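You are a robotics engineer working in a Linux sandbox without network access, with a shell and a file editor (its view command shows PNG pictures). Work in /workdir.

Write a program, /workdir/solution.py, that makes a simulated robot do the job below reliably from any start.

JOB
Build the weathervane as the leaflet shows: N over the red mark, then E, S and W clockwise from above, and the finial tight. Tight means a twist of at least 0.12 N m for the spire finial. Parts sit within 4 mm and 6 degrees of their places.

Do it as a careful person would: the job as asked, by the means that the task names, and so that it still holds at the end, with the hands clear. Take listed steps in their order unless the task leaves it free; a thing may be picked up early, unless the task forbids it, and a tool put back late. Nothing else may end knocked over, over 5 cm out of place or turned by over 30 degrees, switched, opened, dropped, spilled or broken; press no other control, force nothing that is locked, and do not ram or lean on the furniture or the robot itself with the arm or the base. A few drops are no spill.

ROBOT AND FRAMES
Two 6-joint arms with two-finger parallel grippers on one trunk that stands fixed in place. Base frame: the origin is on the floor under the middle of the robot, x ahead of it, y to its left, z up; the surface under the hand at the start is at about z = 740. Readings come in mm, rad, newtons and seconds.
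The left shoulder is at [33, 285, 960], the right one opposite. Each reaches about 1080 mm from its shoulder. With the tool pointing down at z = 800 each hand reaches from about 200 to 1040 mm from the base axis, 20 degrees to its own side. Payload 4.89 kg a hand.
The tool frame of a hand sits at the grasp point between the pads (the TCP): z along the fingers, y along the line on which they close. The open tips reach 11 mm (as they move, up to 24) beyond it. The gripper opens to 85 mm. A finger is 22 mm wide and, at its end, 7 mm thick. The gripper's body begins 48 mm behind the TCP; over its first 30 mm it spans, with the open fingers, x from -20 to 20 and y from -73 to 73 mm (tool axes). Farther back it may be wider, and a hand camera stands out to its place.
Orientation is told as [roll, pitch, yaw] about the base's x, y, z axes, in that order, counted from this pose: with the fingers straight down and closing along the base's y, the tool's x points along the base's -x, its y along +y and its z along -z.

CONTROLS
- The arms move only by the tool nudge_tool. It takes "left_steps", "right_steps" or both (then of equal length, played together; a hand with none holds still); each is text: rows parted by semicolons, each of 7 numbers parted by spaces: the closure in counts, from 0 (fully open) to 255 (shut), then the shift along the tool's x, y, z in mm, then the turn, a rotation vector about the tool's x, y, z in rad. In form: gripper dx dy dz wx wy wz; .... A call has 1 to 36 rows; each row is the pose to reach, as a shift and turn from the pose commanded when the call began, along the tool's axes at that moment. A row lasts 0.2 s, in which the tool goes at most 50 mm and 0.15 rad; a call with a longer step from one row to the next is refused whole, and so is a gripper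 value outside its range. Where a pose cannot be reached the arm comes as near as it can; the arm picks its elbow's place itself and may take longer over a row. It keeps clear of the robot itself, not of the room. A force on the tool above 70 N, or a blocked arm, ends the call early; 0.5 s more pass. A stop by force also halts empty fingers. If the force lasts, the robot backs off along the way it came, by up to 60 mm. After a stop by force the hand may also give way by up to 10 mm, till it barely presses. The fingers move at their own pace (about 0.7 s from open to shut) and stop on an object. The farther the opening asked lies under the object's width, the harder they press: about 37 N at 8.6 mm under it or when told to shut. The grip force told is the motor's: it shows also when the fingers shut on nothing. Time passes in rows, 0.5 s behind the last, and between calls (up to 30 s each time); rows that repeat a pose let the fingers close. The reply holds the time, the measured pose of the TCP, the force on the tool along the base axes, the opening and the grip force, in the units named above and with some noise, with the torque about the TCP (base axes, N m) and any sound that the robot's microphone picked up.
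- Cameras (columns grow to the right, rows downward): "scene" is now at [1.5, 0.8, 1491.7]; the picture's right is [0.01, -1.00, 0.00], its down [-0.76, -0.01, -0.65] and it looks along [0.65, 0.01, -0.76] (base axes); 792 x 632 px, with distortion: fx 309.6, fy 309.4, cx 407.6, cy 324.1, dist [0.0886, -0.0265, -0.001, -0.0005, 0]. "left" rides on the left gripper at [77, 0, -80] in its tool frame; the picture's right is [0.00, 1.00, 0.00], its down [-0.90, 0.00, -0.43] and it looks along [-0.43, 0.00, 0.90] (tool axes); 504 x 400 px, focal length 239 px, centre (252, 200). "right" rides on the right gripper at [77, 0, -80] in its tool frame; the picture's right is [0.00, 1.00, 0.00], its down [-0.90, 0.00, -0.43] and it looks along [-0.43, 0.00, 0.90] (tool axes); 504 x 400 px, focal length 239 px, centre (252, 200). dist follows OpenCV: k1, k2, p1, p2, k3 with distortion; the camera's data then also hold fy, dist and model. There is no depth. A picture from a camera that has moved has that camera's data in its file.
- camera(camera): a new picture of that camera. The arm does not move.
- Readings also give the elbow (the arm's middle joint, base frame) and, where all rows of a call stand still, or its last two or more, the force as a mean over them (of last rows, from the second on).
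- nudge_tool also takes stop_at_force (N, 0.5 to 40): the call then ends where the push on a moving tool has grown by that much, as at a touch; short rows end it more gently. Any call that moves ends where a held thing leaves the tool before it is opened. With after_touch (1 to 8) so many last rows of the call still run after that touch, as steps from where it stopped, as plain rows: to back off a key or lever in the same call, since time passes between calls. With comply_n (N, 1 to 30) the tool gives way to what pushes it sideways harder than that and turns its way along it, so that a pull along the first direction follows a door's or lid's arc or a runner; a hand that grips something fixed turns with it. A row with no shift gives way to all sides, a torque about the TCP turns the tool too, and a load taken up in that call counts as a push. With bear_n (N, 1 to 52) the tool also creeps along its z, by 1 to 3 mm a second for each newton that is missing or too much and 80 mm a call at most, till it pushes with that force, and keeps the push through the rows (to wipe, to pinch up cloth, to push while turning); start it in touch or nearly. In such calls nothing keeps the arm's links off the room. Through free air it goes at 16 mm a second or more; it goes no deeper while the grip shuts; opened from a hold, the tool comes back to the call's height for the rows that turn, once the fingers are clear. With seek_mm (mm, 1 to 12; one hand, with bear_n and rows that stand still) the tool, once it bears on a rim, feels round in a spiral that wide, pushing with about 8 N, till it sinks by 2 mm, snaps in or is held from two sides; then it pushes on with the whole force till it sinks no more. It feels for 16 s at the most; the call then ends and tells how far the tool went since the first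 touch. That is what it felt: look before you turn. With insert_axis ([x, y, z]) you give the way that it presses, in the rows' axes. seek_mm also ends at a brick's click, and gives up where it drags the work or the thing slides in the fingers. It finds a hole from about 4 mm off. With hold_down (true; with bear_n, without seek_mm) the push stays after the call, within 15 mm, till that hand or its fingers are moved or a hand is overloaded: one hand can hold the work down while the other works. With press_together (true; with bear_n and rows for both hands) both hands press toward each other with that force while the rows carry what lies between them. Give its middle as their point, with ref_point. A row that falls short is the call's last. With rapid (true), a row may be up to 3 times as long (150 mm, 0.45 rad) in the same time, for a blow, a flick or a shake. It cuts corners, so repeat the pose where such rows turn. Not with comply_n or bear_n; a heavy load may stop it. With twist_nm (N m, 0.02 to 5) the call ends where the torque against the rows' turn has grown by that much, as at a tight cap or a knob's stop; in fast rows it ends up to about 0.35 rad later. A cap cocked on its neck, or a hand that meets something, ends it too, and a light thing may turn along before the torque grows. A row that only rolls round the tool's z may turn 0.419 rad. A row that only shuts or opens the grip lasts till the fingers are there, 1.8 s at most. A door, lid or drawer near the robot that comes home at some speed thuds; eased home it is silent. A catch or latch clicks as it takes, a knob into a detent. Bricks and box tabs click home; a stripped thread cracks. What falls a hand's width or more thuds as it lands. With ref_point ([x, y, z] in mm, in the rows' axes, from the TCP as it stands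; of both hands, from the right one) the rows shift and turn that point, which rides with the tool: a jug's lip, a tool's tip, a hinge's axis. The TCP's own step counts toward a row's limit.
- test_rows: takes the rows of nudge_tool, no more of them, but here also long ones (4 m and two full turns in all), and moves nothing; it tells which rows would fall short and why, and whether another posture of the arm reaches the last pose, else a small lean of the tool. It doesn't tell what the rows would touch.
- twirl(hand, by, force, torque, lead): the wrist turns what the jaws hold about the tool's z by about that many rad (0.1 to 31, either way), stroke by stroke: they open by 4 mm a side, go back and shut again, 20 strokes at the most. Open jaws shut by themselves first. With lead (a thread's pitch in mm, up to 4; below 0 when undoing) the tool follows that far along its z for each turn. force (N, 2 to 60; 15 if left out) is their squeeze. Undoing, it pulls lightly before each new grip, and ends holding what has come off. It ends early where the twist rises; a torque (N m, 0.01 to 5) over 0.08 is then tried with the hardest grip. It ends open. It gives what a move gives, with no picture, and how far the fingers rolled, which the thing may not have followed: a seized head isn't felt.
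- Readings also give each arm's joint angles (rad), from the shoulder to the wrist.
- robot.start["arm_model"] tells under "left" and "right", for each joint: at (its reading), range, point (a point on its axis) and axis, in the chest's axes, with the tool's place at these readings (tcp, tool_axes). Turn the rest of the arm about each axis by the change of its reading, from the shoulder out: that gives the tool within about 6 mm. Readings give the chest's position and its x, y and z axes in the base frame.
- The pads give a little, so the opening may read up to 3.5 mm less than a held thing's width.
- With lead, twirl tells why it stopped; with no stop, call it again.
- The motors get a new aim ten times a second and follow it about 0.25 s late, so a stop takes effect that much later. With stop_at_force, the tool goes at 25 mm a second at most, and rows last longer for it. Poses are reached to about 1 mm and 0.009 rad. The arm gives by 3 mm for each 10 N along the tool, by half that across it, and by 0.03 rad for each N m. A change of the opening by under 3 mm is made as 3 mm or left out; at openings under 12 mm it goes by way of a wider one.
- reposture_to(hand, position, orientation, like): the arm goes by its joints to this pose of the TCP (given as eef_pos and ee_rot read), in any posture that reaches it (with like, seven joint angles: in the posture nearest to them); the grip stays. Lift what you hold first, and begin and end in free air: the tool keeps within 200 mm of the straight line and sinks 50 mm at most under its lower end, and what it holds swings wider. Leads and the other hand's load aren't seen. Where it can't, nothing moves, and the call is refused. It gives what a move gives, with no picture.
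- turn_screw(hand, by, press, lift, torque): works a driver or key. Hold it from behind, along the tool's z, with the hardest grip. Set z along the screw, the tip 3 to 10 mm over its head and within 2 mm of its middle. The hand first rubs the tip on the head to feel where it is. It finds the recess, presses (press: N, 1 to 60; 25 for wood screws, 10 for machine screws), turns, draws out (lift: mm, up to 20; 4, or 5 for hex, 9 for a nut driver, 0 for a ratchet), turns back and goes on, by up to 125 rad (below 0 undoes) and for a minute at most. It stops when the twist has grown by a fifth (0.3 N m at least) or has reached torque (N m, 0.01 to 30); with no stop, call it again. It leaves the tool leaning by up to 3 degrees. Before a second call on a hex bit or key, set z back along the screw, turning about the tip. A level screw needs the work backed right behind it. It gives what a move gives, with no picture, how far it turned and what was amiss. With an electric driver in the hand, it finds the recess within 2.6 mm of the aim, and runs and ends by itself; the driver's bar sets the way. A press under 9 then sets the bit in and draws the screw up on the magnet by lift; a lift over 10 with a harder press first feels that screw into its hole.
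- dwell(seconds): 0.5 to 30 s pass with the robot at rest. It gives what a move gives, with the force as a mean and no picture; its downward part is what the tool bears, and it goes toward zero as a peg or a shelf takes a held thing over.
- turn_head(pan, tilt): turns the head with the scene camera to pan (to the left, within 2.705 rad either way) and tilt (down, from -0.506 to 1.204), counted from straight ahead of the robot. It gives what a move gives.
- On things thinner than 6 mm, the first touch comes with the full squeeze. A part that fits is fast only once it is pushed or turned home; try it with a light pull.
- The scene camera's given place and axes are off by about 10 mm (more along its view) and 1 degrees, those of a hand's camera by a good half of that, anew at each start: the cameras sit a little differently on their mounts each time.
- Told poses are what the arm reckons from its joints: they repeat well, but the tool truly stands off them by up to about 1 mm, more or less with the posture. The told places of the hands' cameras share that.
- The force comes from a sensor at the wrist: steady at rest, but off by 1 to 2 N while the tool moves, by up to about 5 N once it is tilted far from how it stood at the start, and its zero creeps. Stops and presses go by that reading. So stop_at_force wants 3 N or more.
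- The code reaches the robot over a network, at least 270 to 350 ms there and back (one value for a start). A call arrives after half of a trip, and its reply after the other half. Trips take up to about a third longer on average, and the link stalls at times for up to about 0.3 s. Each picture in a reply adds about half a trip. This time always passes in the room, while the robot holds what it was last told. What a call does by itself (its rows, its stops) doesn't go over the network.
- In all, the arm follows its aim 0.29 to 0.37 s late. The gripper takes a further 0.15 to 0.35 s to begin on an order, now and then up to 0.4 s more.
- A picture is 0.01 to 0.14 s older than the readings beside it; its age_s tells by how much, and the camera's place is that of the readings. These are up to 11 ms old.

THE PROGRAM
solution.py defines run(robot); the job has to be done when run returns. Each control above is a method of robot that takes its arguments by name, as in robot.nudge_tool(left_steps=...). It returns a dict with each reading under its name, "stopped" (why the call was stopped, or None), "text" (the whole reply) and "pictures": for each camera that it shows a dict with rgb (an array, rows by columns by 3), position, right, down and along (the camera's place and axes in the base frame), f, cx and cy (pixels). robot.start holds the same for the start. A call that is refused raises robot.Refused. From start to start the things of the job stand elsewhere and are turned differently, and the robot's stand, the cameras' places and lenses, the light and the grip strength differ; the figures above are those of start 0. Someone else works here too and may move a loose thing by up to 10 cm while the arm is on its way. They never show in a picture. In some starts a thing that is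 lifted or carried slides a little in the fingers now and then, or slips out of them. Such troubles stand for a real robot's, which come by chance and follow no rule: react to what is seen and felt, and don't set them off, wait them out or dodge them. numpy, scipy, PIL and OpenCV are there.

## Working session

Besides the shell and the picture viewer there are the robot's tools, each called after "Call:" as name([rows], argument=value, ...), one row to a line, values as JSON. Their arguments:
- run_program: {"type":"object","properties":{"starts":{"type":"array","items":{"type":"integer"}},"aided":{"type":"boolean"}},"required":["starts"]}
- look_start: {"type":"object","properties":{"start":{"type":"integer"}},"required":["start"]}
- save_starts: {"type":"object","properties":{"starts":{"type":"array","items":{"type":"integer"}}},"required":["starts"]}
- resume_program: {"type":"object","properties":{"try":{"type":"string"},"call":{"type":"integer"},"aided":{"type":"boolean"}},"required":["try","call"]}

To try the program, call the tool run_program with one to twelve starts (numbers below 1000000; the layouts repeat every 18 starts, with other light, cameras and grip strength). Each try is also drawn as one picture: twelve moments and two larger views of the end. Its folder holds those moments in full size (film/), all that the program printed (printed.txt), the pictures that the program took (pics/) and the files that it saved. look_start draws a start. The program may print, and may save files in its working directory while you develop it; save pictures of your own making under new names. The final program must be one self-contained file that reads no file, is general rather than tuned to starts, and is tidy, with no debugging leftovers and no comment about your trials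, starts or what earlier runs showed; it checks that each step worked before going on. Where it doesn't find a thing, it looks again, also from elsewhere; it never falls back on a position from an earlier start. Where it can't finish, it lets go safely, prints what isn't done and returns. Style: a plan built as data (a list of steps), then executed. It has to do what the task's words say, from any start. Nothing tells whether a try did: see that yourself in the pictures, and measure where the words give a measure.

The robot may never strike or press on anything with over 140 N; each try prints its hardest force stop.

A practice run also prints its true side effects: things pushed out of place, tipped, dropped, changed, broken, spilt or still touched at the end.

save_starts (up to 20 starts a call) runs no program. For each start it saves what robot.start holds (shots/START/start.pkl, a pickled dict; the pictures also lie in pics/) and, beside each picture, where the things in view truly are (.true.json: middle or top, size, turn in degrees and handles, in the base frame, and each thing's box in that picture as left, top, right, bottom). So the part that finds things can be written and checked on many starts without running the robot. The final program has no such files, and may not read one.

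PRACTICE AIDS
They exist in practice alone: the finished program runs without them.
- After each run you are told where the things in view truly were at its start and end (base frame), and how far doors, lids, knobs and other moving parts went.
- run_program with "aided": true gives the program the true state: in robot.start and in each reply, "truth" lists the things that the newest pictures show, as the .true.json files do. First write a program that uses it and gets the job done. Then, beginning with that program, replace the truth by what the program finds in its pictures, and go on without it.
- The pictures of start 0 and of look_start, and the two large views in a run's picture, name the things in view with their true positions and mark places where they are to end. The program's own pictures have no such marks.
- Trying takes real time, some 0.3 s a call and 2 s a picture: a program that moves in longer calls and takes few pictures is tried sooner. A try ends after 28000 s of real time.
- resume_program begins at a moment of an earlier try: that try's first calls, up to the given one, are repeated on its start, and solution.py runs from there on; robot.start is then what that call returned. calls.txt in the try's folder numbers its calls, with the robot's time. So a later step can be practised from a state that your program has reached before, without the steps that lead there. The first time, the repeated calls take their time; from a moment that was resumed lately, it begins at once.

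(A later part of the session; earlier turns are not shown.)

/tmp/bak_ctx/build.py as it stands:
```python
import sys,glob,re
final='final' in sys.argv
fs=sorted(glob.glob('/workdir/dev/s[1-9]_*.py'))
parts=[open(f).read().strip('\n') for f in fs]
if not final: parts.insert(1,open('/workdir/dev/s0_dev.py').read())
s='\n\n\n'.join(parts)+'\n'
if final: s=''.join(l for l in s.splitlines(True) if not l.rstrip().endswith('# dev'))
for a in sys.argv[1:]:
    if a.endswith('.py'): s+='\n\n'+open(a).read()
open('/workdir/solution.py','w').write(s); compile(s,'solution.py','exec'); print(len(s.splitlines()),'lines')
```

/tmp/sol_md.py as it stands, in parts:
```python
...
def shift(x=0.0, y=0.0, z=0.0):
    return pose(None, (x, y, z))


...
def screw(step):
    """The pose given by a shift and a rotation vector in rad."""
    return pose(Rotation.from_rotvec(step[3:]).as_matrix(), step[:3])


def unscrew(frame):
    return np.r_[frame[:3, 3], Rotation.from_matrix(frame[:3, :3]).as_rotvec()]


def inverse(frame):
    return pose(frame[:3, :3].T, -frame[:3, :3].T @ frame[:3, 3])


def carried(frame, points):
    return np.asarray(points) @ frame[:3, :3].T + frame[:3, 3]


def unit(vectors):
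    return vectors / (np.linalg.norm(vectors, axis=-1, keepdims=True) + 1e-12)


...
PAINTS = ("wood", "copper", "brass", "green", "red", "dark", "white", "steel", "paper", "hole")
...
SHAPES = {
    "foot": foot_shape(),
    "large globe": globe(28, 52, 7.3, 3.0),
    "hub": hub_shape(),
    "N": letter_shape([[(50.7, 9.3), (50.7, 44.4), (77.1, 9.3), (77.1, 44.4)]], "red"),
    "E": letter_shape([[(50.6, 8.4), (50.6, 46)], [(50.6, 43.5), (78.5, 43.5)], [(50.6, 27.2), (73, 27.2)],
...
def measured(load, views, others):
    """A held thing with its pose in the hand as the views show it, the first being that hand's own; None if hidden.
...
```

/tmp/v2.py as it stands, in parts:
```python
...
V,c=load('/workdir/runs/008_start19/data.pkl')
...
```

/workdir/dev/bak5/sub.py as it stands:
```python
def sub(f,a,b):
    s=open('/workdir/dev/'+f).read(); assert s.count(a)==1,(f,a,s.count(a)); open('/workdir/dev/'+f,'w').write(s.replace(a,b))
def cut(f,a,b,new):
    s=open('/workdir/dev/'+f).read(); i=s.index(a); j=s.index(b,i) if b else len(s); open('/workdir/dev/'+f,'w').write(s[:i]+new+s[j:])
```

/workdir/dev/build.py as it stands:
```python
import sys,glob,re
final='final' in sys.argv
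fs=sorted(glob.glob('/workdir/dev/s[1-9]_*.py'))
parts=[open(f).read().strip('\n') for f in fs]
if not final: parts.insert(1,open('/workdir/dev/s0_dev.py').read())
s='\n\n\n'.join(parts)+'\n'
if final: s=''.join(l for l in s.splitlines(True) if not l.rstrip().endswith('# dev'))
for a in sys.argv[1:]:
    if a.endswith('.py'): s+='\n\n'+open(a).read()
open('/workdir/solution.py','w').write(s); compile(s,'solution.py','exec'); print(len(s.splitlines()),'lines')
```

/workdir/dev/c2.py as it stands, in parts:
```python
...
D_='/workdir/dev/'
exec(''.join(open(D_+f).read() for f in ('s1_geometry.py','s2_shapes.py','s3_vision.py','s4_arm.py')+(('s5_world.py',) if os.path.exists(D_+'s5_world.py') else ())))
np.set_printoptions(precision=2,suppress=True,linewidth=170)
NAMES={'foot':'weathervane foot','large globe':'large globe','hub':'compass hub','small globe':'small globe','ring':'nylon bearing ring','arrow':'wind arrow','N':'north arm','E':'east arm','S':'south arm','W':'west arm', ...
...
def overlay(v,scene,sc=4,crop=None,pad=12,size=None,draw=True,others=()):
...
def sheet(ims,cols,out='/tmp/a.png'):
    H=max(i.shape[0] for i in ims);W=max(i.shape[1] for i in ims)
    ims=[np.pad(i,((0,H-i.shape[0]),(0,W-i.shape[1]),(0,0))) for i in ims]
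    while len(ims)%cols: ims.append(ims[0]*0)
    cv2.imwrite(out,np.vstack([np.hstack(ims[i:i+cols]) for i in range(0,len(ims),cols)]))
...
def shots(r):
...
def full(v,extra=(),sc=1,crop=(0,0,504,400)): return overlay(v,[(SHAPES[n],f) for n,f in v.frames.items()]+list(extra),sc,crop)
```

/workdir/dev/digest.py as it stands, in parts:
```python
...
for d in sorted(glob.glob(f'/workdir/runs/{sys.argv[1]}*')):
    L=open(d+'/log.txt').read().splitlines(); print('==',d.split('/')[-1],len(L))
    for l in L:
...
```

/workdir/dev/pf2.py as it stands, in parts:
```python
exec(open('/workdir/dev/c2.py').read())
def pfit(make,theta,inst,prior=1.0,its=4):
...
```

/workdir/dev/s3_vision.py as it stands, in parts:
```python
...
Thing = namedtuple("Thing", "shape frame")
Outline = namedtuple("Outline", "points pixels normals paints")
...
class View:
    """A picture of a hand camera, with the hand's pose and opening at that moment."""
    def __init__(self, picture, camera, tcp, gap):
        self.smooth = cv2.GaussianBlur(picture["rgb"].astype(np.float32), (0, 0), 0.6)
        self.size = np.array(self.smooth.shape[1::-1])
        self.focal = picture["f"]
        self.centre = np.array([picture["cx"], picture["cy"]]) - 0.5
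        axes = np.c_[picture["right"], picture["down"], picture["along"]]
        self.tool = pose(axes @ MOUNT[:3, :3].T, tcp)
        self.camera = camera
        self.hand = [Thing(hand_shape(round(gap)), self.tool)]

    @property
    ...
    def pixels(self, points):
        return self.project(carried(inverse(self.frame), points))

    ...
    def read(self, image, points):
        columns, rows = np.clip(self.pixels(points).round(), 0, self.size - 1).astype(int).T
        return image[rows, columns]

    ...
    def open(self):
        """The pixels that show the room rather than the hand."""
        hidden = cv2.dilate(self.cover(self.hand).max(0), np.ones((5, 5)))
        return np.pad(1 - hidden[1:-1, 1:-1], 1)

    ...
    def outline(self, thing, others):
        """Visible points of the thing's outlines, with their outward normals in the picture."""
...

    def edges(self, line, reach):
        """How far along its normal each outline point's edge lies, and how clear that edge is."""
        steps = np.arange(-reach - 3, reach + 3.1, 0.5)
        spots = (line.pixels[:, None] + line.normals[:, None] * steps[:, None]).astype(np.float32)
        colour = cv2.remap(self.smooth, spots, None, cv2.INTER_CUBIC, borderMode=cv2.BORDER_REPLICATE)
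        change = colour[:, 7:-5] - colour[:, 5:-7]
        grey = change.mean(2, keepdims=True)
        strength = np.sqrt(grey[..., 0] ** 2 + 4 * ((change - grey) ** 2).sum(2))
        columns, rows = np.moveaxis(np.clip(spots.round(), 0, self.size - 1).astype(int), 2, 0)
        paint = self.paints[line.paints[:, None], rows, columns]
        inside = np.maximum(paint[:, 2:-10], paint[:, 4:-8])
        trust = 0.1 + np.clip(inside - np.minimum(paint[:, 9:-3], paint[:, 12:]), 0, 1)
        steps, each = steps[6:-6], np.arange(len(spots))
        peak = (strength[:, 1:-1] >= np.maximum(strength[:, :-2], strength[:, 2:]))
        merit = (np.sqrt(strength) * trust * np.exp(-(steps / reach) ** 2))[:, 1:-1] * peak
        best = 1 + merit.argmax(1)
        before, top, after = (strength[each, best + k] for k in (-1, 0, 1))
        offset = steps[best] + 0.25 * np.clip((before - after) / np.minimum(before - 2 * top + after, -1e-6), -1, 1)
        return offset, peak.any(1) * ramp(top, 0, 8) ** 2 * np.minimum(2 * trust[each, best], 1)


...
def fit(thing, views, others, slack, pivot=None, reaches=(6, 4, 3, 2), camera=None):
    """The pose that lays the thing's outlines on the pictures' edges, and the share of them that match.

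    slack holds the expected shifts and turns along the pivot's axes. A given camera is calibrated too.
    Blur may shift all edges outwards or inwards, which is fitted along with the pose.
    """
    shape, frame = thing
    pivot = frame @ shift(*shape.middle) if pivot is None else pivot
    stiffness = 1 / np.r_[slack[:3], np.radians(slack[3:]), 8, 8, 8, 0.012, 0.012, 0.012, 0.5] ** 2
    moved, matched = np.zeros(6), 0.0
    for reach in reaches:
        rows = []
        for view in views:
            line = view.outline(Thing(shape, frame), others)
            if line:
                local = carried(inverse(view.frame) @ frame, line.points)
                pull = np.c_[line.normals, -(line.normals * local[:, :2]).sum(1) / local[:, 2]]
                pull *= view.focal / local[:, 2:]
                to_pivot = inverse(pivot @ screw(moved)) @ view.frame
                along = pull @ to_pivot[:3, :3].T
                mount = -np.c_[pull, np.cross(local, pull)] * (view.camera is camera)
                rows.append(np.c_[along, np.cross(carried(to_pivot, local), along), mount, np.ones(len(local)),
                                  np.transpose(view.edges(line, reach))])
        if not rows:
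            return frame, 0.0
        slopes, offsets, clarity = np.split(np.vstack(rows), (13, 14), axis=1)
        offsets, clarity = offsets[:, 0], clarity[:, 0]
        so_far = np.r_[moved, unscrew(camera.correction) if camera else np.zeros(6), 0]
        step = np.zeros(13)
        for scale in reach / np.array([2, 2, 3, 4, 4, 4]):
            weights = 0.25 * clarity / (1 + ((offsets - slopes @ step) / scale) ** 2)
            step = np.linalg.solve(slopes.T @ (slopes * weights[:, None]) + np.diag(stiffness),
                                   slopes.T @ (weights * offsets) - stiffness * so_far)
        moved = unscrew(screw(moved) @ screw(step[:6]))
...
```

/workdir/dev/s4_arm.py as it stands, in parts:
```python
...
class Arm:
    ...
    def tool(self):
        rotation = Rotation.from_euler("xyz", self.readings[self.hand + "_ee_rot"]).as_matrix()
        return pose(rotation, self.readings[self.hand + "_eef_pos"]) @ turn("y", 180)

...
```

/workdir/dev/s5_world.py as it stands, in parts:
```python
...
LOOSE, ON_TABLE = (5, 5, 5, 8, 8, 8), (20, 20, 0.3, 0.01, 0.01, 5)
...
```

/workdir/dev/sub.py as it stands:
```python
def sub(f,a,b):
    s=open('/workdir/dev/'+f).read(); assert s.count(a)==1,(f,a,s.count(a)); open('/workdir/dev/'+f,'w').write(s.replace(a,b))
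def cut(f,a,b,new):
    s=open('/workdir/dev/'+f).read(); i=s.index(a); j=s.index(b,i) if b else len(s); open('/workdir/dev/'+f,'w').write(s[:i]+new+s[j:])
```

```bash
cd /workdir/dev; python - <<'E'
exec(open('sub.py').read())
cut('s3_vision.py','''        rows = []
        for view in views:
            line = view.outline''','        slopes, offsets, clarity','''        lines = [(view, view.outline(Thing(shape, frame), others), frame) for view in views]
        if not any(line for _, line, _ in lines):
            return frame, 0.0
        rows = []
        for view, line, base in lines + [(view, view.pads(), view.tool) for view in views if view.camera is camera]:
            if line:
                local = carried(inverse(view.frame) @ base, line.points)
                pull = np.c_[line.normals, -(line.normals * local[:, :2]).sum(1) / local[:, 2]]
                pull *= view.focal / local[:, 2:]
                to_pivot = inverse(pivot @ screw(moved)) @ view.frame
                along = pull @ to_pivot[:3, :3].T * (base is frame)
                mount = -np.c_[pull, np.cross(local, pull)] * (view.camera is camera)
                rows.append(np.c_[along, np.cross(carried(to_pivot, local), along), mount, np.ones(len(local)),
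                                  np.transpose(view.edges(line, reach))])
''')
sub('s3_vision.py','''    def edges(self, line, reach):''','''    def pads(self):
        """The outlines of the open fingers' pads, along their far sides and their tips."""
        points, normals = [], []
        for side, ends in product((1, -1), ([(-11, -18), (-11, 5)], [(-6, 10.8), (6, 10.8)])):
            points.append(np.insert(np.linspace(*ends, 12), 1, side * (self.gap / 2 + 0.15), axis=1))
            first, last = self.pixels(carried(self.tool, points[-1][[0, -1]]))
            normals += [side * unit(last - first)[::-1] * (1, -1)] * 12
        points = np.vstack(points)
        return Outline(points, self.pixels(carried(self.tool, points)), np.array(normals),
                       np.full(len(points), PAINTS.index("dark")))

    def edges(self, line, reach):''')
sub('s3_vision.py','''        self.camera = camera
''','''        self.camera = camera
        self.gap = gap
''')
sub('s3_vision.py','A given camera is calibrated too.','A given camera is calibrated too,\n    on the thing and on its own hand\'s pads.')
E
cat > t_cal.py <<'E'
exec(open('/workdir/dev/c2.py').read()); note=lambda *a:None
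import re
v=shots('027_start69')[12]; l=v.pads(); print(l.pixels[::12],l.normals[::12])
pads=View.pads; ALL={0:[],1:[]}
for d in sorted(glob.glob('/workdir/runs/02[3467]*'))[int(sys.argv[1])::2]:
    S=shots(d.split('/')[-1]); V=[S[i] for i in range(18)]; f0=V[6].frames['foot']
    pairs=[(int(m[1]),m[2]) for m in re.finditer(r'\[(\d+)\] update 2 0\.[6-9]\d \[[^\]]*\] (hub|large globe|small globe|finial|ring|N|E|S|W) d',open(d+'/log.txt').read())]
    pairs=[(S[i-1],S[i],n,S[i+1].frames[n]) for i,n in sorted(set(pairs)) if i+1<len(S) and n in S[i+1].frames and S[i].p['hand']==S[i-1].p['hand']]
    for use in (0,1):
        View.pads=pads if use else lambda s:None
        foot=f0; out=''
        for h in ('right','left'):
            own=[v for v in V if v.p['hand']==h]; cam=own[0].camera; cam.correction=np.eye(4)
            foot,m=fit(Thing(SHAPES['foot'],foot),own,[],(15,15,.5,.01,.01,5),reaches=(16,12,8,6,4,3,2,2),camera=cam)
            E=[]
            for a,b,n,f in pairs:
                if a.p['hand']!=h: continue
                f,_=fit(Thing(SHAPES[n],f),[a,b],[Thing(SHAPES[k],g) for k,g in b.frames.items() if k!=n],LOOSE); P=SHAPES[n].points
                e=carried(f,(P.min(0)+P.max(0))/2)-b.p['truth'][NAMES[n]]['centre']
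                if np.linalg.norm(e)<6: E.append(e)
            E=np.array(E).reshape(-1,3); ALL[use]+=list(E); out+=' %s %.2f %s rms %s'%(h[0],m,(unscrew(cam.correction)*[1,1,1,57,57,57]).round(1),np.sqrt((E**2).mean(0)).round(1))
        print(d[-2:],use,re.sub(r'\s+',' ',out),flush=True)
for u in ALL: print(u,np.mean(ALL[u],0),np.sqrt((np.array(ALL[u])**2).mean(0)))
E
export OMP_NUM_THREADS=1 OPENBLAS_NUM_THREADS=1; (python t_cal.py 0 > /tmp/c0.txt 2>&1 & python t_cal.py 1 > /tmp/c1.txt 2>&1; wait); cat /tmp/c0.txt /tmp/c1.txt
```

```text
[[367.8  347.22]
 [343.82 283.85]
 [151.78 348.52]
 [171.65 284.52]] [[-0.91  0.42]
 [-0.98 -0.21]
 [ 0.94  0.35]
 [ 0.98 -0.18]]
36 0  r 0.93 [ 6.9 1.6 1.3 -0.4 -0.2 -0.3] rms [0.3 0.5 0.7] l 0.88 [ 0.6 1.1 3.5 -0.1 0.3 0.5] rms [0.7 0.6 0.8]
36 1  r 0.93 [ 6.9 1.4 1.5 -0.4 -0.2 -0.3] rms [0.3 0.5 0.5] l 0.88 [ 0.9 1.2 3.7 -0.1 0.2 0.5] rms [0.7 0.4 0.9]
49 0  r 0.94 [ 0.4 -2.8 -6.6 -0. -0.7 0.2] rms [0.4 0.8 0.4] l 0.94 [ 3.9 -1.4 1.4 0.1 0.3 -0.1] rms [0.2 0.3 0.2]
49 1  r 0.94 [-0.1 -2.7 -6.8 -0. -0.6 0.2] rms [0.4 0.5 0.4] l 0.94 [ 3.8 -1.8 1.4 0.1 0.4 -0.1] rms [0.2 0.2 0.3]
40 0  r 0.94 [-3.5 1.8 14.4 -0.3 0.1 0.5] rms [0.3 0.7 0.4] l 0.93 [-5.3 0.2 -3.7 0.4 -0.1 0.2] rms [0.4 0.3 0.9]
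40 1  r 0.94 [-3.5 1.9 14. -0.3 0.1 0.5] rms [0.3 0.6 0.4] l 0.93 [-5.1 0.2 -3.9 0.4 -0.1 0.2] rms [0.4 0.3 0.9]
45 0  r 0.88 [ 6.3 -0.5 0.7 -0.1 -0.2 -0.1] rms [0.1 0.2 1. ] l 0.86 [-0.2 -2.9 1.1 -0.1 -0. -0.7] rms [0.4 0.2 0.6]
45 1  r 0.89 [ 6.5 -0.6 0.4 -0.1 -0.2 -0.1] rms [0.1 0.1 1. ] l 0.86 [-0.2 -3.2 0.9 -0.2 -0. -0.7] rms [0.5 0.2 0.6]
59 0  r 0.92 [-1.9 -1.3 3.5 0.4 0.5 0.6] rms [0.3 0.5 0.4] l 0.92 [-6.9 2.8 11.7 0. 0.3 0.2] rms [0.4 0.4 0.4]
59 1  r 0.93 [-1.7 -1.4 3.1 0.3 0.5 0.6] rms [0.3 0.5 0.3] l 0.93 [-6.6 2.7 11.6 -0. 0.3 0.2] rms [0.3 0.3 0.4]
65 0  r 0.93 [ 5.2 -2. 10. 0.3 0.7 0.2] rms [0.5 0.4 0.2] l 0.92 [-1.1 -4.1 -8.3 0.4 -0.4 -0. ] rms [0.6 0.3 0.3]
65 1  r 0.93 [ 5.3 -1.6 9.9 0.4 0.7 0.2] rms [0.5 0.5 0.4] l 0.92 [-1. -3.8 -8.4 0.4 -0.4 -0. ] rms [0.6 0.3 0.4]
68 0  r 0.93 [ 1.4 1.1 -6.3 0.6 0.1 -0. ] rms [0.7 1.2 0.4] l 0.92 [ 1.9 -0. 5.3 0.4 0.4 -0.3] rms [0.5 0.6 0.9]
68 1  r 0.93 [ 1.3 1.2 -6.2 0.6 0.1 -0. ] rms [0.7 1.1 0.5] l 0.93 [ 2.3 -0.1 5.3 0.4 0.3 -0.3] rms [0.5 0.4 1. ]
70 0  r 0.94 [-3.1 -2.2 0.2 0.2 0.1 -0.4] rms [0.4 0.5 0.6] l 0.92 [ 0.1 -3.3 2.7 -0.4 -0.3 0.2] rms [0.4 0.3 0.5]
70 1  r 0.95 [-3. -2.2 0.1 0.2 0.1 -0.4] rms [0.4 0.5 0.6] l 0.93 [-0.1 -3.2 2.5 -0.4 -0.2 0.2] rms [0.4 0.3 0.6]
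0 [-0.09  0.1   0.28] [0.45 0.57 0.6 ]
1 [-0.1   0.14  0.34] [0.46 0.5  0.61]
[[367.8  347.22]
 [343.82 283.85]
 [151.78 348.52]
 [171.65 284.52]] [[-0.91  0.42]
 [-0.98 -0.21]
 [ 0.94  0.35]
 [ 0.98 -0.18]]
38 0  r 0.96 [ 0.6 0.9 -1.1 0.9 0.5 0.3] rms [0.6 0.3 0.2] l 0.88 [ 4.1 0.6 -6.8 0.8 -0.1 -0.3] rms [0.7 0.4 1.2]
38 1  r 0.96 [ 0.3 1. -0.9 0.9 0.5 0.3] rms [0.5 0.3 0.3] l 0.89 [ 4.1 0.6 -6.3 0.9 -0.1 -0.3] rms [0.8 0.4 1.2]
39 0  r 0.93 [ 1. -5.5 -1.3 -0.3 0.3 -0.3] rms [0.5 0.5 0.4] l 0.87 [-4.8 -1.1 3.7 0. -0.2 0.3] rms [0.9 0.3 0.6]
39 1  r 0.94 [ 0.7 -5. -1. -0.2 0.4 -0.3] rms [0.5 0.4 0.4] l 0.87 [-4.8 -1.2 4.1 0. -0.2 0.3] rms [0.9 0.4 0.6]
44 0  r 0.93 [0.7 0.7 6.7 0.2 0.3 0.2] rms [0.7 0.4 1.1] l 0.92 [ 5.4 -0.3 2.4 0.4 -0.3 0.6] rms [0.4 0.4 0.8]
44 1  r 0.93 [ 0.8 -0.1 6.5 0.1 0.2 0.2] rms [0.6 0.3 0.6] l 0.93 [ 5.5 -0.6 2.3 0.3 -0.3 0.6] rms [0.4 0.4 0.7]
54 0  r 0.92 [ 5.2 -4. -2. 0.6 0.3 -0.2] rms [0.6 0.7 0.5] l 0.92 [ 0.1 -2.3 4.3 0.4 0.6 0.5] rms [0.7 0.5 1.3]
54 1  r 0.92 [ 4.8 -3.4 -1.7 0.7 0.4 -0.1] rms [0.5 0.5 0.7] l 0.93 [ 0.1 -2.4 4.4 0.4 0.6 0.5] rms [0.7 0.5 1.3]
64 0  r 0.87 [ 2.1 -1. -12.4 0.2 -0.1 -0.2] rms [0.4 0.3 0.6] l 0.78 [-3.3 3.1 4.6 0. -0.1 0.5] rms [0.3 0.3 0.6]
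64 1  r 0.88 [ 2. -0.4 -12.3 0.3 -0.1 -0.2] rms [0.4 0.4 0.8] l 0.79 [-3.1 2.9 5.1 0. -0.1 0.5] rms [0.3 0.3 0.6]
66 0  r 0.91 [-1.3 5.1 0.9 0.6 -0.4 -0. ] rms [0.6 0.7 0.7] l 0.90 [-0.5 -1.2 -4.8 -0.5 0.1 0.4] rms [0.3 0.5 1.3]
66 1  r 0.91 [-1.3 4.5 0.9 0.5 -0.4 -0. ] rms [0.6 0.7 0.4] l 0.91 [-0.2 -2. -4.6 -0.6 0. 0.4] rms [0.3 0.4 0.7]
69 0  r 0.94 [ 2.5 4. 6.7 -0. -0.7 0. ] rms [0.4 0.2 0.9] l 0.85 [-4.2 -5. -0.7 0.6 0.5 0.1] rms [1. 1.6 2.1]
69 1  r 0.94 [ 2.7 3.8 6.8 -0.1 -0.8 -0. ] rms [0.4 0.2 0.7] l 0.88 [-5.6 -5.6 -1.2 0.6 0.7 0.2] rms [0.9 0.8 1.5]
71 0  r 0.95 [ 6.9 -6. 3.2 0. -0.3 0.2] rms [0.4 0.5 0.3] l 0.90 [ 1.6 2.1 4.7 -0.4 0.2 -0. ] rms [0.4 0.6 0.6]
71 1  r 0.95 [ 6.6 -6.2 3.2 0. -0.3 0.2] rms [0.4 0.3 0.2] l 0.91 [ 1.6 1.9 4.9 -0.4 0.2 -0.1] rms [0.4 0.6 0.5]
0 [-0.05  0.06  0.63] [0.59 0.57 0.96]
1 [-0.05 -0.01  0.51] [0.57 0.45 0.79]
```

```bash
cd /workdir/dev; python build.py final; cd ..; awk 'length>120{print FILENAME": "FNR": "length}' solution.py; python -m pyflakes solution.py 2>&1 | head; python - <<'E'
import re,ast
s=open('/workdir/solution.py').read(); t=ast.parse(s)
names=set()
for n in ast.walk(t):
    if isinstance(n,(ast.FunctionDef,ast.ClassDef)): names.add(n.name)
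    if isinstance(n,ast.Name) and isinstance(n.ctx,ast.Store): names.add(n.id)
    if isinstance(n,ast.Attribute) and isinstance(n.ctx,ast.Store): names.add(n.attr)
    if isinstance(n,ast.alias): names.add(n.asname or n.name)
    if isinstance(n,ast.arg): names.add(n.arg)
print([n for n in names if len(re.findall(r'\b'+n+r'\b',s))<2])
for f in ast.walk(t):
    if isinstance(f,ast.FunctionDef):
        st={n.id for n in ast.walk(f) if isinstance(n,ast.Name) and isinstance(n.ctx,ast.Store)}|{a.arg for a in f.args.args}
        ld={n.id for n in ast.walk(f) if isinstance(n,ast.Name) and isinstance(n.ctx,ast.Load)}
        if st-ld-{'_','self'}: print(f.name,st-ld-{'_','self'})
E
grep -n "note(\|DEV\|keep(\|truth" solution.py; cd dev; python build.py
```

```text
2029 lines
solution.py: 862: 122
solution.py: 1104: 122
solution.py: 1240: 124
solution.py: 1267: 121
solution.py: 1319: 121
solution.py: 1516: 121
solution.py: 1555: 121
solution.py: 1634: 125
solution.py: 1656: 121
solution.py: 1709: 121
python3.13: No module named pyflakes
['run']
2088 lines
```

Call:
run_program(starts=[72,74,76,80,81,87], aided=true)

```text
start 72: the program ran to its end; ended at 1246 s after 447 calls; force stops 0; side effects: none; picture: runs/031_start72/film.png
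truly, at the start (base frame, mm): weathervane foot middle [608.0, -29.0, 850.0], turned -50.0 degrees; large globe middle [814.0, 239.0, 766.0], turned -82.0 degrees; compass hub middle [504.0, 379.0, 761.0], turned 37.0 degrees; small globe middle [457.0, 152.0, 776.0], turned 139.0 degrees; nylon bearing ring middle [577.0, 242.0, 774.0], turned -95.0 degrees; wind arrow middle [663.0, 245.0, 793.0], turned -95.0 degrees; north arm middle [569.0, -443.0, 789.0], turned -108.0 degrees; east arm middle [465.0, -277.0, 789.0], turned -108.0 degrees; south arm middle [426.0, -397.0, 789.0], turned -108.0 degrees; west arm middle [607.0, -325.0, 789.0], turned -108.0 degrees; spire finial middle [744.0, -50.0, 762.0], turned -118.0 degrees; weathervane leaflet middle [797.0, -421.0, 873.0], turned -90.0 degrees; letter board middle [519.0, -356.0, 758.0], turned -108.0 degrees; globe board middle [567.0, 235.0, 766.0], turned -95.0 degrees
truly, at the end (base frame, mm): weathervane foot middle [608.0, -29.0, 850.0], turned -50.0 degrees; large globe middle [608.0, -30.0, 816.0], turned 127.0 degrees; compass hub middle [608.0, -29.0, 855.0], turned -140.0 degrees; small globe middle [608.0, -29.0, 886.0], turned 109.0 degrees; nylon bearing ring middle [608.0, -29.0, 910.0], turned -107.0 degrees; wind arrow middle [605.0, -25.0, 937.0], turned -50.0 degrees; north arm middle [653.0, -82.0, 876.0], turned -50.0 degrees; east arm middle [556.0, -74.0, 876.0], turned -140.0 degrees; south arm middle [563.0, 23.0, 876.0], turned 130.0 degrees; west arm middle [662.0, 16.0, 876.0], turned 40.0 degrees; spire finial middle [608.0, -29.0, 972.0], turned -6.0 degrees; letter board middle [519.0, -356.0, 758.0], turned -108.0 degrees
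Fitting the large globe: the large globe is not where it was
Fitting the large globe: the part left the fingers
The weathervane is built and its finial is tight.

start 74: the program ran to its end; ended at 953 s after 363 calls; force stops 0; side effects: none; picture: runs/031_start74/film.png
truly, at the start (base frame, mm): weathervane foot middle [821.0, 35.0, 850.0], turned -152.0 degrees; large globe middle [524.0, 49.0, 766.0], turned -110.0 degrees; compass hub middle [837.0, 228.0, 762.0], turned -95.0 degrees; small globe middle [862.0, 326.0, 758.0], turned -102.0 degrees; nylon bearing ring middle [691.0, 291.0, 774.0], turned -95.0 degrees; wind arrow middle [777.0, 295.0, 793.0], turned -95.0 degrees; north arm middle [692.0, -345.0, 789.0], turned -73.0 degrees; east arm middle [512.0, -267.0, 789.0], turned -73.0 degrees; south arm middle [548.0, -388.0, 789.0], turned -73.0 degrees; west arm middle [656.0, -226.0, 789.0], turned -73.0 degrees; spire finial middle [632.0, -21.0, 762.0], turned 126.0 degrees; globe board middle [680.0, 285.0, 766.0], turned -95.0 degrees; letter board middle [601.0, -302.0, 758.0], turned -73.0 degrees; weathervane leaflet middle [938.0, -379.0, 873.0], turned -91.0 degrees
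truly, at the end (base frame, mm): weathervane foot middle [821.0, 35.0, 850.0], turned -152.0 degrees; large globe middle [821.0, 34.0, 816.0], turned -125.0 degrees; compass hub middle [822.0, 35.0, 855.0], turned -152.0 degrees; small globe middle [821.0, 35.0, 886.0], turned -109.0 degrees; nylon bearing ring middle [821.0, 35.0, 910.0], turned -94.0 degrees; wind arrow middle [826.0, 37.0, 937.0], turned -152.0 degrees; north arm middle [760.0, 2.0, 876.0], turned -152.0 degrees; east arm middle [790.0, 95.0, 876.0], turned 118.0 degrees; south arm middle [883.0, 67.0, 876.0], turned 28.0 degrees; west arm middle [855.0, -28.0, 876.0], turned -62.0 degrees; spire finial middle [821.0, 35.0, 972.0], turned 140.0 degrees
The weathervane is built and its finial is tight.

start 76: the program ran to its end; ended at 1109 s after 404 calls; force stops 0; side effects: none; picture: runs/031_start76/film.png
truly, at the start (base frame, mm): weathervane foot middle [587.0, 67.0, 850.0], turned -55.0 degrees; large globe middle [641.0, 254.0, 784.0], turned 118.0 degrees; compass hub middle [793.0, 126.0, 753.0], turned -159.0 degrees; small globe middle [864.0, 372.0, 758.0], turned 26.0 degrees; nylon bearing ring middle [720.0, 331.0, 774.0], turned -98.0 degrees; wind arrow middle [806.0, 330.0, 793.0], turned -98.0 degrees; north arm middle [655.0, -371.0, 789.0], turned -120.0 degrees; east arm middle [588.0, -187.0, 789.0], turned -120.0 degrees; south arm middle [525.0, -296.0, 789.0], turned -120.0 degrees; west arm middle [717.0, -264.0, 789.0], turned -120.0 degrees; spire finial middle [447.0, 142.0, 762.0], turned 118.0 degrees; letter board middle [623.0, -275.0, 758.0], turned -120.0 degrees; weathervane leaflet middle [919.0, -255.0, 873.0], turned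 -96.0 degrees; globe board middle [709.0, 325.0, 766.0], turned -98.0 degrees
truly, at the end (base frame, mm): weathervane foot middle [587.0, 67.0, 850.0], turned -55.0 degrees; large globe middle [587.0, 67.0, 816.0], turned 90.0 degrees; compass hub middle [587.0, 67.0, 855.0], turned -145.0 degrees; small globe middle [587.0, 67.0, 886.0], turned 27.0 degrees; nylon bearing ring middle [587.0, 67.0, 910.0], turned -134.0 degrees; wind arrow middle [584.0, 71.0, 937.0], turned -55.0 degrees; north arm middle [626.0, 11.0, 876.0], turned -55.0 degrees; east arm middle [530.0, 28.0, 876.0], turned -145.0 degrees; south arm middle [547.0, 124.0, 876.0], turned 125.0 degrees; west arm middle [644.0, 108.0, 876.0], turned 35.0 degrees; spire finial middle [587.0, 67.0, 972.0], turned 137.0 degrees
The weathervane is built and its finial is tight.

start 80: the program ran to its end; ended at 1095 s after 405 calls; force stops 0; side effects: none; picture: runs/031_start80/film.png
truly, at the start (base frame, mm): weathervane foot middle [689.0, -16.0, 850.0], turned 85.0 degrees; large globe middle [478.0, -58.0, 766.0], turned -111.0 degrees; compass hub middle [671.0, 429.0, 765.0], turned 137.0 degrees; small globe middle [689.0, 182.0, 758.0], turned -51.0 degrees; nylon bearing ring middle [670.0, 317.0, 774.0], turned -97.0 degrees; wind arrow middle [755.0, 317.0, 793.0], turned -97.0 degrees; north arm middle [698.0, -360.0, 789.0], turned -89.0 degrees; east arm middle [545.0, -238.0, 789.0], turned -89.0 degrees; south arm middle [548.0, -364.0, 789.0], turned -89.0 degrees; west arm middle [695.0, -236.0, 789.0], turned -89.0 degrees; spire finial middle [538.0, 79.0, 762.0], turned -46.0 degrees; globe board middle [659.0, 311.0, 766.0], turned -97.0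 degrees; letter board middle [621.0, -295.0, 758.0], turned -89.0 degrees; weathervane leaflet middle [894.0, -353.0, 873.0], turned -86.0 degrees
truly, at the end (base frame, mm): weathervane foot middle [689.0, -16.0, 850.0], turned 85.0 degrees; large globe middle [690.0, -16.0, 816.0], turned -125.0 degrees; compass hub middle [689.0, -16.0, 855.0], turned 85.0 degrees; small globe middle [689.0, -16.0, 886.0], turned -159.0 degrees; nylon bearing ring middle [689.0, -16.0, 910.0], turned -138.0 degrees; wind arrow middle [689.0, -21.0, 937.0], turned 85.0 degrees; north arm middle [695.0, 53.0, 876.0], turned 85.0 degrees; east arm middle [758.0, -21.0, 876.0], turned -5.0 degrees; south arm middle [684.0, -85.0, 876.0], turned -95.0 degrees; west arm middle [619.0, -10.0, 876.0], turned 175.0 degrees; spire finial middle [689.0, -16.0, 972.0], turned -47.0 degrees
The weathervane is built and its finial is tight.

start 81: the program ran to its end; ended at 1009 s after 368 calls; force stops 0; side effects: none; picture: runs/031_start81/film.png
truly, at the start (base frame, mm): weathervane foot middle [536.0, -70.0, 850.0], turned 172.0 degrees; large globe middle [619.0, 354.0, 784.0], turned 142.0 degrees; compass hub middle [553.0, 164.0, 753.0], turned -97.0 degrees; small globe middle [917.0, 248.0, 758.0], turned 100.0 degrees; nylon bearing ring middle [740.0, 275.0, 774.0], turned -90.0 degrees; wind arrow middle [825.0, 286.0, 793.0], turned -90.0 degrees; north arm middle [832.0, -327.0, 789.0], turned -91.0 degrees; east arm middle [685.0, -197.0, 789.0], turned -91.0 degrees; south arm middle [682.0, -323.0, 789.0], turned -91.0 degrees; west arm middle [835.0, -203.0, 789.0], turned -91.0 degrees; spire finial middle [612.0, -444.0, 762.0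], turned 87.0 degrees; globe board middle [730.0, 268.0, 766.0], turned -90.0 degrees; letter board middle [759.0, -258.0, 758.0], turned -91.0 degrees
truly, at the end (base frame, mm): weathervane foot middle [536.0, -70.0, 850.0], turned 172.0 degrees; large globe middle [535.0, -71.0, 816.0], turned 113.0 degrees; compass hub middle [536.0, -70.0, 855.0], turned -98.0 degrees; small globe middle [536.0, -70.0, 886.0], turned 36.0 degrees; nylon bearing ring middle [536.0, -70.0, 910.0], turned -104.0 degrees; wind arrow middle [541.0, -71.0, 937.0], turned 172.0 degrees; north arm middle [467.0, -61.0, 876.0], turned 172.0 degrees; east arm middle [545.0, -2.0, 876.0], turned 82.0 degrees; south arm middle [604.0, -79.0, 876.0], turned -8.0 degrees; west arm middle [526.0, -140.0, 876.0], turned -98.0 degrees; spire finial middle [536.0, -70.0, 972.0], turned 142.0 degrees
The weathervane is built and its finial is tight.

start 87: the program ran to its end; ended at 1052 s after 392 calls; force stops 0; side effects: none; picture: runs/031_start87/film.png
truly, at the start (base frame, mm): weathervane foot middle [655.0, 97.0, 850.0], turned 180.0 degrees; large globe middle [518.0, 42.0, 766.0], turned -14.0 degrees; compass hub middle [590.0, 350.0, 753.0], turned -118.0 degrees; small globe middle [751.0, -47.0, 758.0], turned -142.0 degrees; nylon bearing ring middle [772.0, 339.0, 774.0], turned -102.0 degrees; wind arrow middle [857.0, 331.0, 793.0], turned -102.0 degrees; north arm middle [775.0, -361.0, 789.0], turned -106.0 degrees; east arm middle [665.0, -199.0, 789.0], turned -106.0 degrees; south arm middle [631.0, -320.0, 789.0], turned -106.0 degrees; west arm middle [809.0, -242.0, 789.0], turned -106.0 degrees; spire finial middle [647.0,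 -41.0, 762.0], turned 56.0 degrees; letter board middle [721.0, -276.0, 758.0], turned -106.0 degrees; globe board middle [760.0, 334.0, 766.0], turned -102.0 degrees
truly, at the end (base frame, mm): weathervane foot middle [655.0, 97.0, 850.0], turned 180.0 degrees; large globe middle [655.0, 98.0, 816.0], turned 7.0 degrees; compass hub middle [655.0, 97.0, 855.0], turned -90.0 degrees; small globe middle [655.0, 98.0, 886.0], turned -142.0 degrees; nylon bearing ring middle [654.0, 98.0, 910.0], turned -133.0 degrees; wind arrow middle [660.0, 97.0, 937.0], turned -180.0 degrees; north arm middle [586.0, 98.0, 876.0], turned 180.0 degrees; east arm middle [655.0, 166.0, 876.0], turned 90.0 degrees; south arm middle [724.0, 97.0, 876.0], turned 0.0 degrees; west arm middle [655.0, 27.0, 876.0], turned -90.0 degrees; spire finial middle [655.0, 97.0, 972.0], turned 35.0 degrees
The weathervane is built and its finial is tight.
```

```bash
cd /workdir/dev; python digest.py 031 | grep -v "find \['foot\|find \['leaf"; cat ../runs/031*/log.txt | grep weight | sed 's/^[^ ]* weight //; s/[][]/ /g' | awk '{n=$1; if(NF>4) n=$1$2; a[n]=a[n]" "$NF} END{for(k in a) print k,a[k]}'
```

```text
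== 031_start72 242
   [17] find ['letter board'] [0.4] ['letter board d[-3.9 -8.7 -0. ] tilt 0/0 yaw -0.1']
   [17] find ['N', 'E', 'S', 'W'] [0.5 0.5 0.4 0.5] ['N d[-0.3 0.3 1.8] tilt 4/2 yaw -0.8', 'W d[ 0.1 -0.2 0.6] tilt 3/2 yaw 0.4', 'E d[0.6 0.3 1.3] tilt
   [19] update 2 0.00 [0.3 0.3] large globe d[ 57.8 -81.4 -0.6] tilt 1/0 yaw 0.0
   [21] update 2 0.00 [0.1 0. ] large globe d[ 57.9 -81.4 -0.8] tilt 1/0 yaw 0.0
   [21] TROUBLE the large globe is not where it was
   [27] check 0.26 S d[-0.2 -0. 2.4] tilt 3/2 yaw 0.4
   [27] find ['S'] [0.3] ['S d[-1.4 -2.5 -8.4] tilt 15/2 yaw 0.2']
   [29] update 2 0.89 [5. 8.1] large globe d[-0. 0.6 -0.4] tilt 101/0 yaw 0.0
   [30] left LOST 38.40 [752.1 322.3 817.8] stopped in row 4 (left hand): the held thing left the tool; the commanded pose is now the measured one
   [30] TROUBLE the part left the fingers
   [36] check 0.29 S d[-1.6 -2.9 -8.4] tilt 15/2 yaw 0.2
   [36] find ['S'] [0.3] ['S d[ -2.1 -0.8 -35.7] tilt 164/2 yaw 1.0']
   [38] update 2 0.55 [6.2 6.5] large globe d[-0.2 0.6 -0.2] tilt 104/0 yaw 0.0
   [66] update 2 0.09 [3. 7.8] S d[ 0.7 -0.1 -32.7] tilt 160/2 yaw -1.5
   [67] before 0.35 [0.7 1.7]
   [90] load 1 0.30 [-0.2 -0.1 0.3 -0. 0.2 -0. ]
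   [101] update 2 0.78 [2.6 6.9] finial d[-0.4 -0.5 1.8] tilt 7/0 yaw 0.0
   [103] put STOPOVER [840. 420. 740.] 0 0 [0. 0.]
   [109] lower True [-0.7 -0.3 -0.3] [ 0.2 -0.2 5.3]
== 031_start74 185
   [70] load 1 0.24 [-0.3 -0.1 -0. -0. 0.3 -0. ]
   [85] lower True [-0.5 0.5 1.1] [-0.3 0.3 6.6]
== 031_start76 202
   [40] update 2 0.58 [0.4 3. ] E d[ -63. -109. -0.2] tilt 2/2 yaw 0.2
   [51] load 1 0.37 [-0. 0.2 0.2 0.1 -0.3 -0. ]
   [65] slid 0.78 [-0.3 0.2 -0.2 0. 10. -0. ]
   [65] held small globe d[ 0.2 -0. 1.1] tilt 10/1 yaw 0.0
   [67] shown small globe d[ 0.1 -0.5 -0.3] tilt 10/0 yaw 0.0
   [67] put STOPOVER [420. 400. 740.] 0 0 [0. 0.]
   [68] held small globe d[ 0.3 -0.1 0.1] tilt 0/11 yaw 0.0
   [94] lower True [-0.6 -0.3 1.6] [-0.1 -0.3 7. ]
== 031_start80 208
   [26] update 2 0.86 [1. 0.5] hub d[-1.1 -0.3 2. ] tilt 23/23 yaw -4.2
   [27] final [0.4 0. ] hub d[-1.1 -0.4 1.7] tilt 23/23 yaw -4.2
   [28] held hub d[-1.4 -0.6 0.1] tilt 23/23 yaw -4.0
   [42] slid 0.71 [ 0.3 0.4 1.4 0. -5.3 -0.1]
   [44] shown E d[-0.4 0.2 0.4] tilt 1/2 yaw 0.1
   [65] slid 0.71 [-0.4 0.3 -0. 0. 5.3 0. ]
   [65] held small globe d[-0.9 0.4 0. ] tilt 7/1 yaw 0.0
   [67] slid 0.75 [-0.1 0.2 0. -0. 5. 0. ]
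   [67] shown small globe d[-0.1 0. -0.3] tilt 11/1 yaw 0.0
   [67] put STOPOVER [420. -40. 740.] 0 0 [0. 0.]
   [68] held small globe d[-0.5 -0.5 0.1] tilt 0/10 yaw 0.0
   [80] load 1 0.28 [-0.2 -0. -0.2 -0. 0.4 -0. ]
   [94] lower True [ 0.2 -0.6 1.3] [ 0.1 -0.1 7.2]
== 031_start81 186
   [33] update 2 0.75 [1. 0.6] N d[0.4 2. 0.9] tilt 1/2 yaw -0.4
   [34] final [0.2 0.1] N d[0.4 2. 1. ] tilt 1/2 yaw -0.4
   [35] held N d[0.3 2.1 1.9] tilt 1/1 yaw -0.1
   [36] hub hub d[-0.8 1.4 0. ] tilt 0/0 yaw 0.4
   [38] update 2 0.84 [0.8 2.2] N d[-0.7 1.7 0.4] tilt 2/3 yaw 0.5
   [43] held E d[-0.9 1.5 1.5] tilt 0/2 yaw 0.3
   [45] update 2 0.84 [1.7 3.2] E d[-0.6 1.6 0.9] tilt 3/3 yaw -0.2
   [52] update 2 0.80 [1.3 2.3] S d[-0.2 1.9 0.4] tilt 2/2 yaw 0.6
   [57] update 1 0.66 [0.8 0. ] foot d[-1.4 0.9 -0.2] tilt 0/0 yaw 0.3
   [57] hub hub d[-1.6 0.7 0.1] tilt 0/1 yaw 0.4
   [70] load 1 0.12 [-0.2 0. -0.5 0. 0.3 0. ]
   [71] load 1 0.14 [-0.3 0. -0.4 -0. 0.4 0. ]
   [85] held finial d[-0.4 1.9 1.6] tilt 0/0 yaw 0.0
   [85] update 1 0.75 [1.8 0.1] foot d[-1. 1.8 -0.3] tilt 0/0 yaw 0.3
   [85] lower True [ 0. -0.3 0.9] [ 0.3 -0.6 7.3]
   [87] update 2 0.92 [1.2 0.4] finial d[-1.5 1.2 1.3] tilt 0/0 yaw 0.0
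   [89] update 2 0.71 [0.4 0.1] foot d[-0.8 1.4 -0.2] tilt 0/0 yaw 0.3
   [89] update 2 0.85 [1. 1.7] E d[-0.7 1.8 0.2] tilt 2/2 yaw 0.6
== 031_start87 195
   [22] update 1 0.76 [0.7 0.1] foot d[-1.6 0.7 -0.1] tilt 0/0 yaw -0.3
   [71] load 1 0.25 [-0.1 -0. -0.2 -0. 0.1 -0. ]
   [78] held arrow d[-1.6 -0.3 -0.7] tilt 1/1 yaw -0.2
   [84] put STOPOVER [ 480. -120. 740.] 0 0 [0. 0.]
   [90] lower True [ 0.5 -0.4 0. ] [ 0.1 -0.6 6.9]
arrow  1.9 1.5 1.9 1.8 0.9 2.1
N  1. 1.7 1.1 0.6 1.4 0.1
finial  0.6 0.6 1.4 1. 0.9 1.2 0.3 0.7
smallglobe  -0.1 0.9 0.6 1. 1.3 1.2 0.8 0.9
E  1. 0.6 1.8 1.4 0.9 0.1
S  1.3 1.4 1.3 1.2 1.2 1.4
largeglobe  1.4 1.3 1.7 1.9 1.7 0.2
ring  0.4 0.6 0.8 0.1 1.1 0.
hub  1.7 2.4 1.6 2. 2. 2.4
W  0.4 1.7 1.4 2.5 1.3 0.4
```

```bash
cd /workdir/dev; f(){ sed 's/  */ /g' ../runs/031_start$1/log.txt | cut -c1-140 | grep "^\[\($2\)\]"; }; f 72 '29\|30\|38\|39\|40\|41\|66\|67'; f 76 '6[3-7]'; f 80 '6[3-7]'; cat > /tmp/g.py <<'E'
exec(open('/workdir/dev/c2.py').read()); note=print
ims=[]
for r in ('031_start76','031_start80'):
    S=shots(r); v=S[65]; sh=SHAPES['small globe']; f=v.tool@v.p['load']
    ims.append(overlay(v,[(sh,f)],size=400,pad=25)); l=measured(Thing(sh,v.p['load']),[v],[])
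    ims.append(overlay(v,[(sh,v.tool@l.frame)],size=400,pad=25))
    v=S[64]; ims.append(overlay(v,[(sh,v.frames['small globe'])],size=400,pad=25))
S=shots('031_start72')
for i in (65,66,67):
    v=S[i]; ims.append(overlay(v,[(SHAPES['S'],S[68].tool@S[68].p['load']@shift(z=-45))],size=400,pad=25,draw=False))
sheet(ims,3)
E
python /tmp/g.py
```

```text
[29] update 2 0.89 [5. 8.1] large globe d[-0. 0.6 -0.4] tilt 101/0 yaw 0.0
[29] bore 1.29 0.93
[29] update 2 0.83 [0.5 1.5] large globe d[-0.1 0.7 -0.3] tilt 178/0 yaw 0.0
[29] move large globe left 15.41 [-4.2 0. 31.6] 56 slant 37
[30] before 0.44 [0.6 0.8]
[30] final [0. 1.1] large globe d[-0.1 0.6 0. ] tilt 0/0 yaw 0.0
[30] gap 54.70 [-0. 0.2 -0.3 0. -0.1 -0.1] [0.6 0.7 2.7]
[30] left LOST 38.40 [752.1 322.3 817.8] stopped in row 4 (left hand): the held thing left the tool; the commanded pose is now the measured 
[30] TROUBLE the part left the fingers
[38] update 2 0.55 [6.2 6.5] large globe d[-0.2 0.6 -0.2] tilt 104/0 yaw 0.0
[38] bore 1.32 0.98
[38] update 2 0.84 [0.8 1.5] large globe d[-0.1 0.5 -0.3] tilt 178/0 yaw 0.0
[38] move large globe left 17.91 [-4.9 0. 31. ] 56 slant 44
[39] before 0.93 [0.7 1. ]
[39] final [0.2 0. ] large globe d[-0.2 0.4 0. ] tilt 0/0 yaw 0.0
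[39] gap 55.70 [-0.3 -0.3 -0.2 -0. 0.1 -0.1] [-2.9 1.5 -0.3]
[39] weight large globe [ 0.1 -0.8 1.4]
[40] load 1 0.73 [-0.3 -0.4 0.2 0. 0.1 0. ]
[40] held large globe d[-0.1 0.5 0.2] tilt 0/0 yaw 0.0
[40] put direct [0. 0.]
[41] load 1 0.71 [-0.2 -0.4 0.2 0. 0. -0. ]
[41] held large globe d[ 0.2 0.4 -0. ] tilt 0/1 yaw 0.0
[41] update 1 0.67 [0.1 0. ] foot d[ 0.6 -0.1 -0.4] tilt 0/0 yaw 0.6
[41] lower False [-0.1 0. 7.1] [ 0.4 0. -0.2]
[66] update 2 0.09 [3. 7.8] S d[ 0.7 -0.1 -32.7] tilt 160/2 yaw -1.5
[66] other 0.65 [ 19.8 178. ] S d[-0. 0.2 0.4] tilt 2/2 yaw 0.2
[66] other 0.18 [ 6.3 175.9] S d[ 1.6 3. -17.8] tilt 173/2 yaw -0.2
[66] other 0.15 [ 24. 179.5] S d[ 1.2 4.3 -10.4] tilt 119/2 yaw 0.5
[66] letter [28 47 71 14]
[66] move S right 30.53 [11.6 0. 27.4] 12 slant 12
[67] before 0.35 [0.7 1.7]
[67] final [0.2 0.5] S d[-0.1 0.3 0.5] tilt 2/2 yaw 0.0
[67] gap 12.00 [-0.3 0.5 0.1 0.2 -0.1 -0.3] [-0.5 0.1 0.2]
[67] weight S [-0.2 -0.4 1.3]
[63] update 2 0.83 [1.6 5. ] small globe d[ 0.2 -0.2 0. ] tilt 3/0 yaw 0.0
[63] bore 1.12 0.93
[63] update 2 0.85 [0.2 0.9] small globe d[ 0.2 -0.2 0.1] tilt 3/0 yaw 0.0
[63] move small globe left 11.37 [-0. 0. 29.] 39 slant 0
[64] before 0.89 [1.3 3.6]
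[64] final [0.1 0.1] small globe d[ 0.1 -0.1 0. ] tilt 0/0 yaw 0.0
[64] gap 37.70 [-0.2 0.2 -0.1 -0.1 -0.1 0.1] [-0.1 -0.7 1.3]
[64] weight small globe [ 0.3 -0.1 0.6]
[65] load 1 0.67 [-0.2 0.2 -0.2 0. 0.1 0. ]
[65] slid 0.78 [-0.3 0.2 -0.2 0. 10. -0. ]
[65] held small globe d[ 0.2 -0. 1.1] tilt 10/1 yaw 0.0
[67] load 2 0.82 [-0.3 0. 0.3 -0. 0. 0. ]
[67] shown small globe d[ 0.1 -0.5 -0.3] tilt 10/0 yaw 0.0
[67] put STOPOVER [420. 400. 740.] 0 0 [0. 0.]
[63] update 2 0.83 [1. 2.7] small globe d[-0.2 0.7 0.4] tilt 3/0 yaw 0.0
[63] bore 0.90 0.77
[63] update 2 0.83 [0.5 1.1] small globe d[-0.2 0.7 0.4] tilt 3/0 yaw 0.0
[63] move small globe left 37.94 [-0. 0. 29.] 39 slant 0
[64] before 0.89 [1.1 2.6]
[64] final [0.1 0.2] small globe d[-0.2 0.7 0. ] tilt 0/0 yaw 0.0
[64] gap 38.40 [ 0.2 0.3 -0.2 -0.1 -0.1 -0.1] [ 0.5 -0.3 0.3]
[64] weight small globe [0.2 0.4 1.3]
[65] load 1 0.62 [-0.4 0.3 0.1 0. 0.1 0. ]
[65] slid 0.71 [-0.4 0.3 -0. 0. 5.3 0. ]
[65] held small globe d[-0.9 0.4 0. ] tilt 7/1 yaw 0.0
[67] load 2 0.67 [-0. 0.1 0.1 -0. 0.1 0. ]
[67] slid 0.75 [-0.1 0.2 0. -0. 5. 0. ]
[67] shown small globe d[-0.1 0. -0.3] tilt 11/1 yaw 0.0
[67] put STOPOVER [420. -40. 740.] 0 0 [0. 0.]
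load 1 0.6653902573051308 [-0.18  0.22 -0.17  0.    0.08  0.  ]
  slid 0.7837292973669021 [-0.26  0.22 -0.16  0.    9.98 -0.  ]
load 1 0.6169519419020885 [-0.39  0.3   0.14  0.    0.15  0.  ]
  slid 0.7097068269431457 [-0.38  0.31 -0.02  0.    5.27  0.  ]
```

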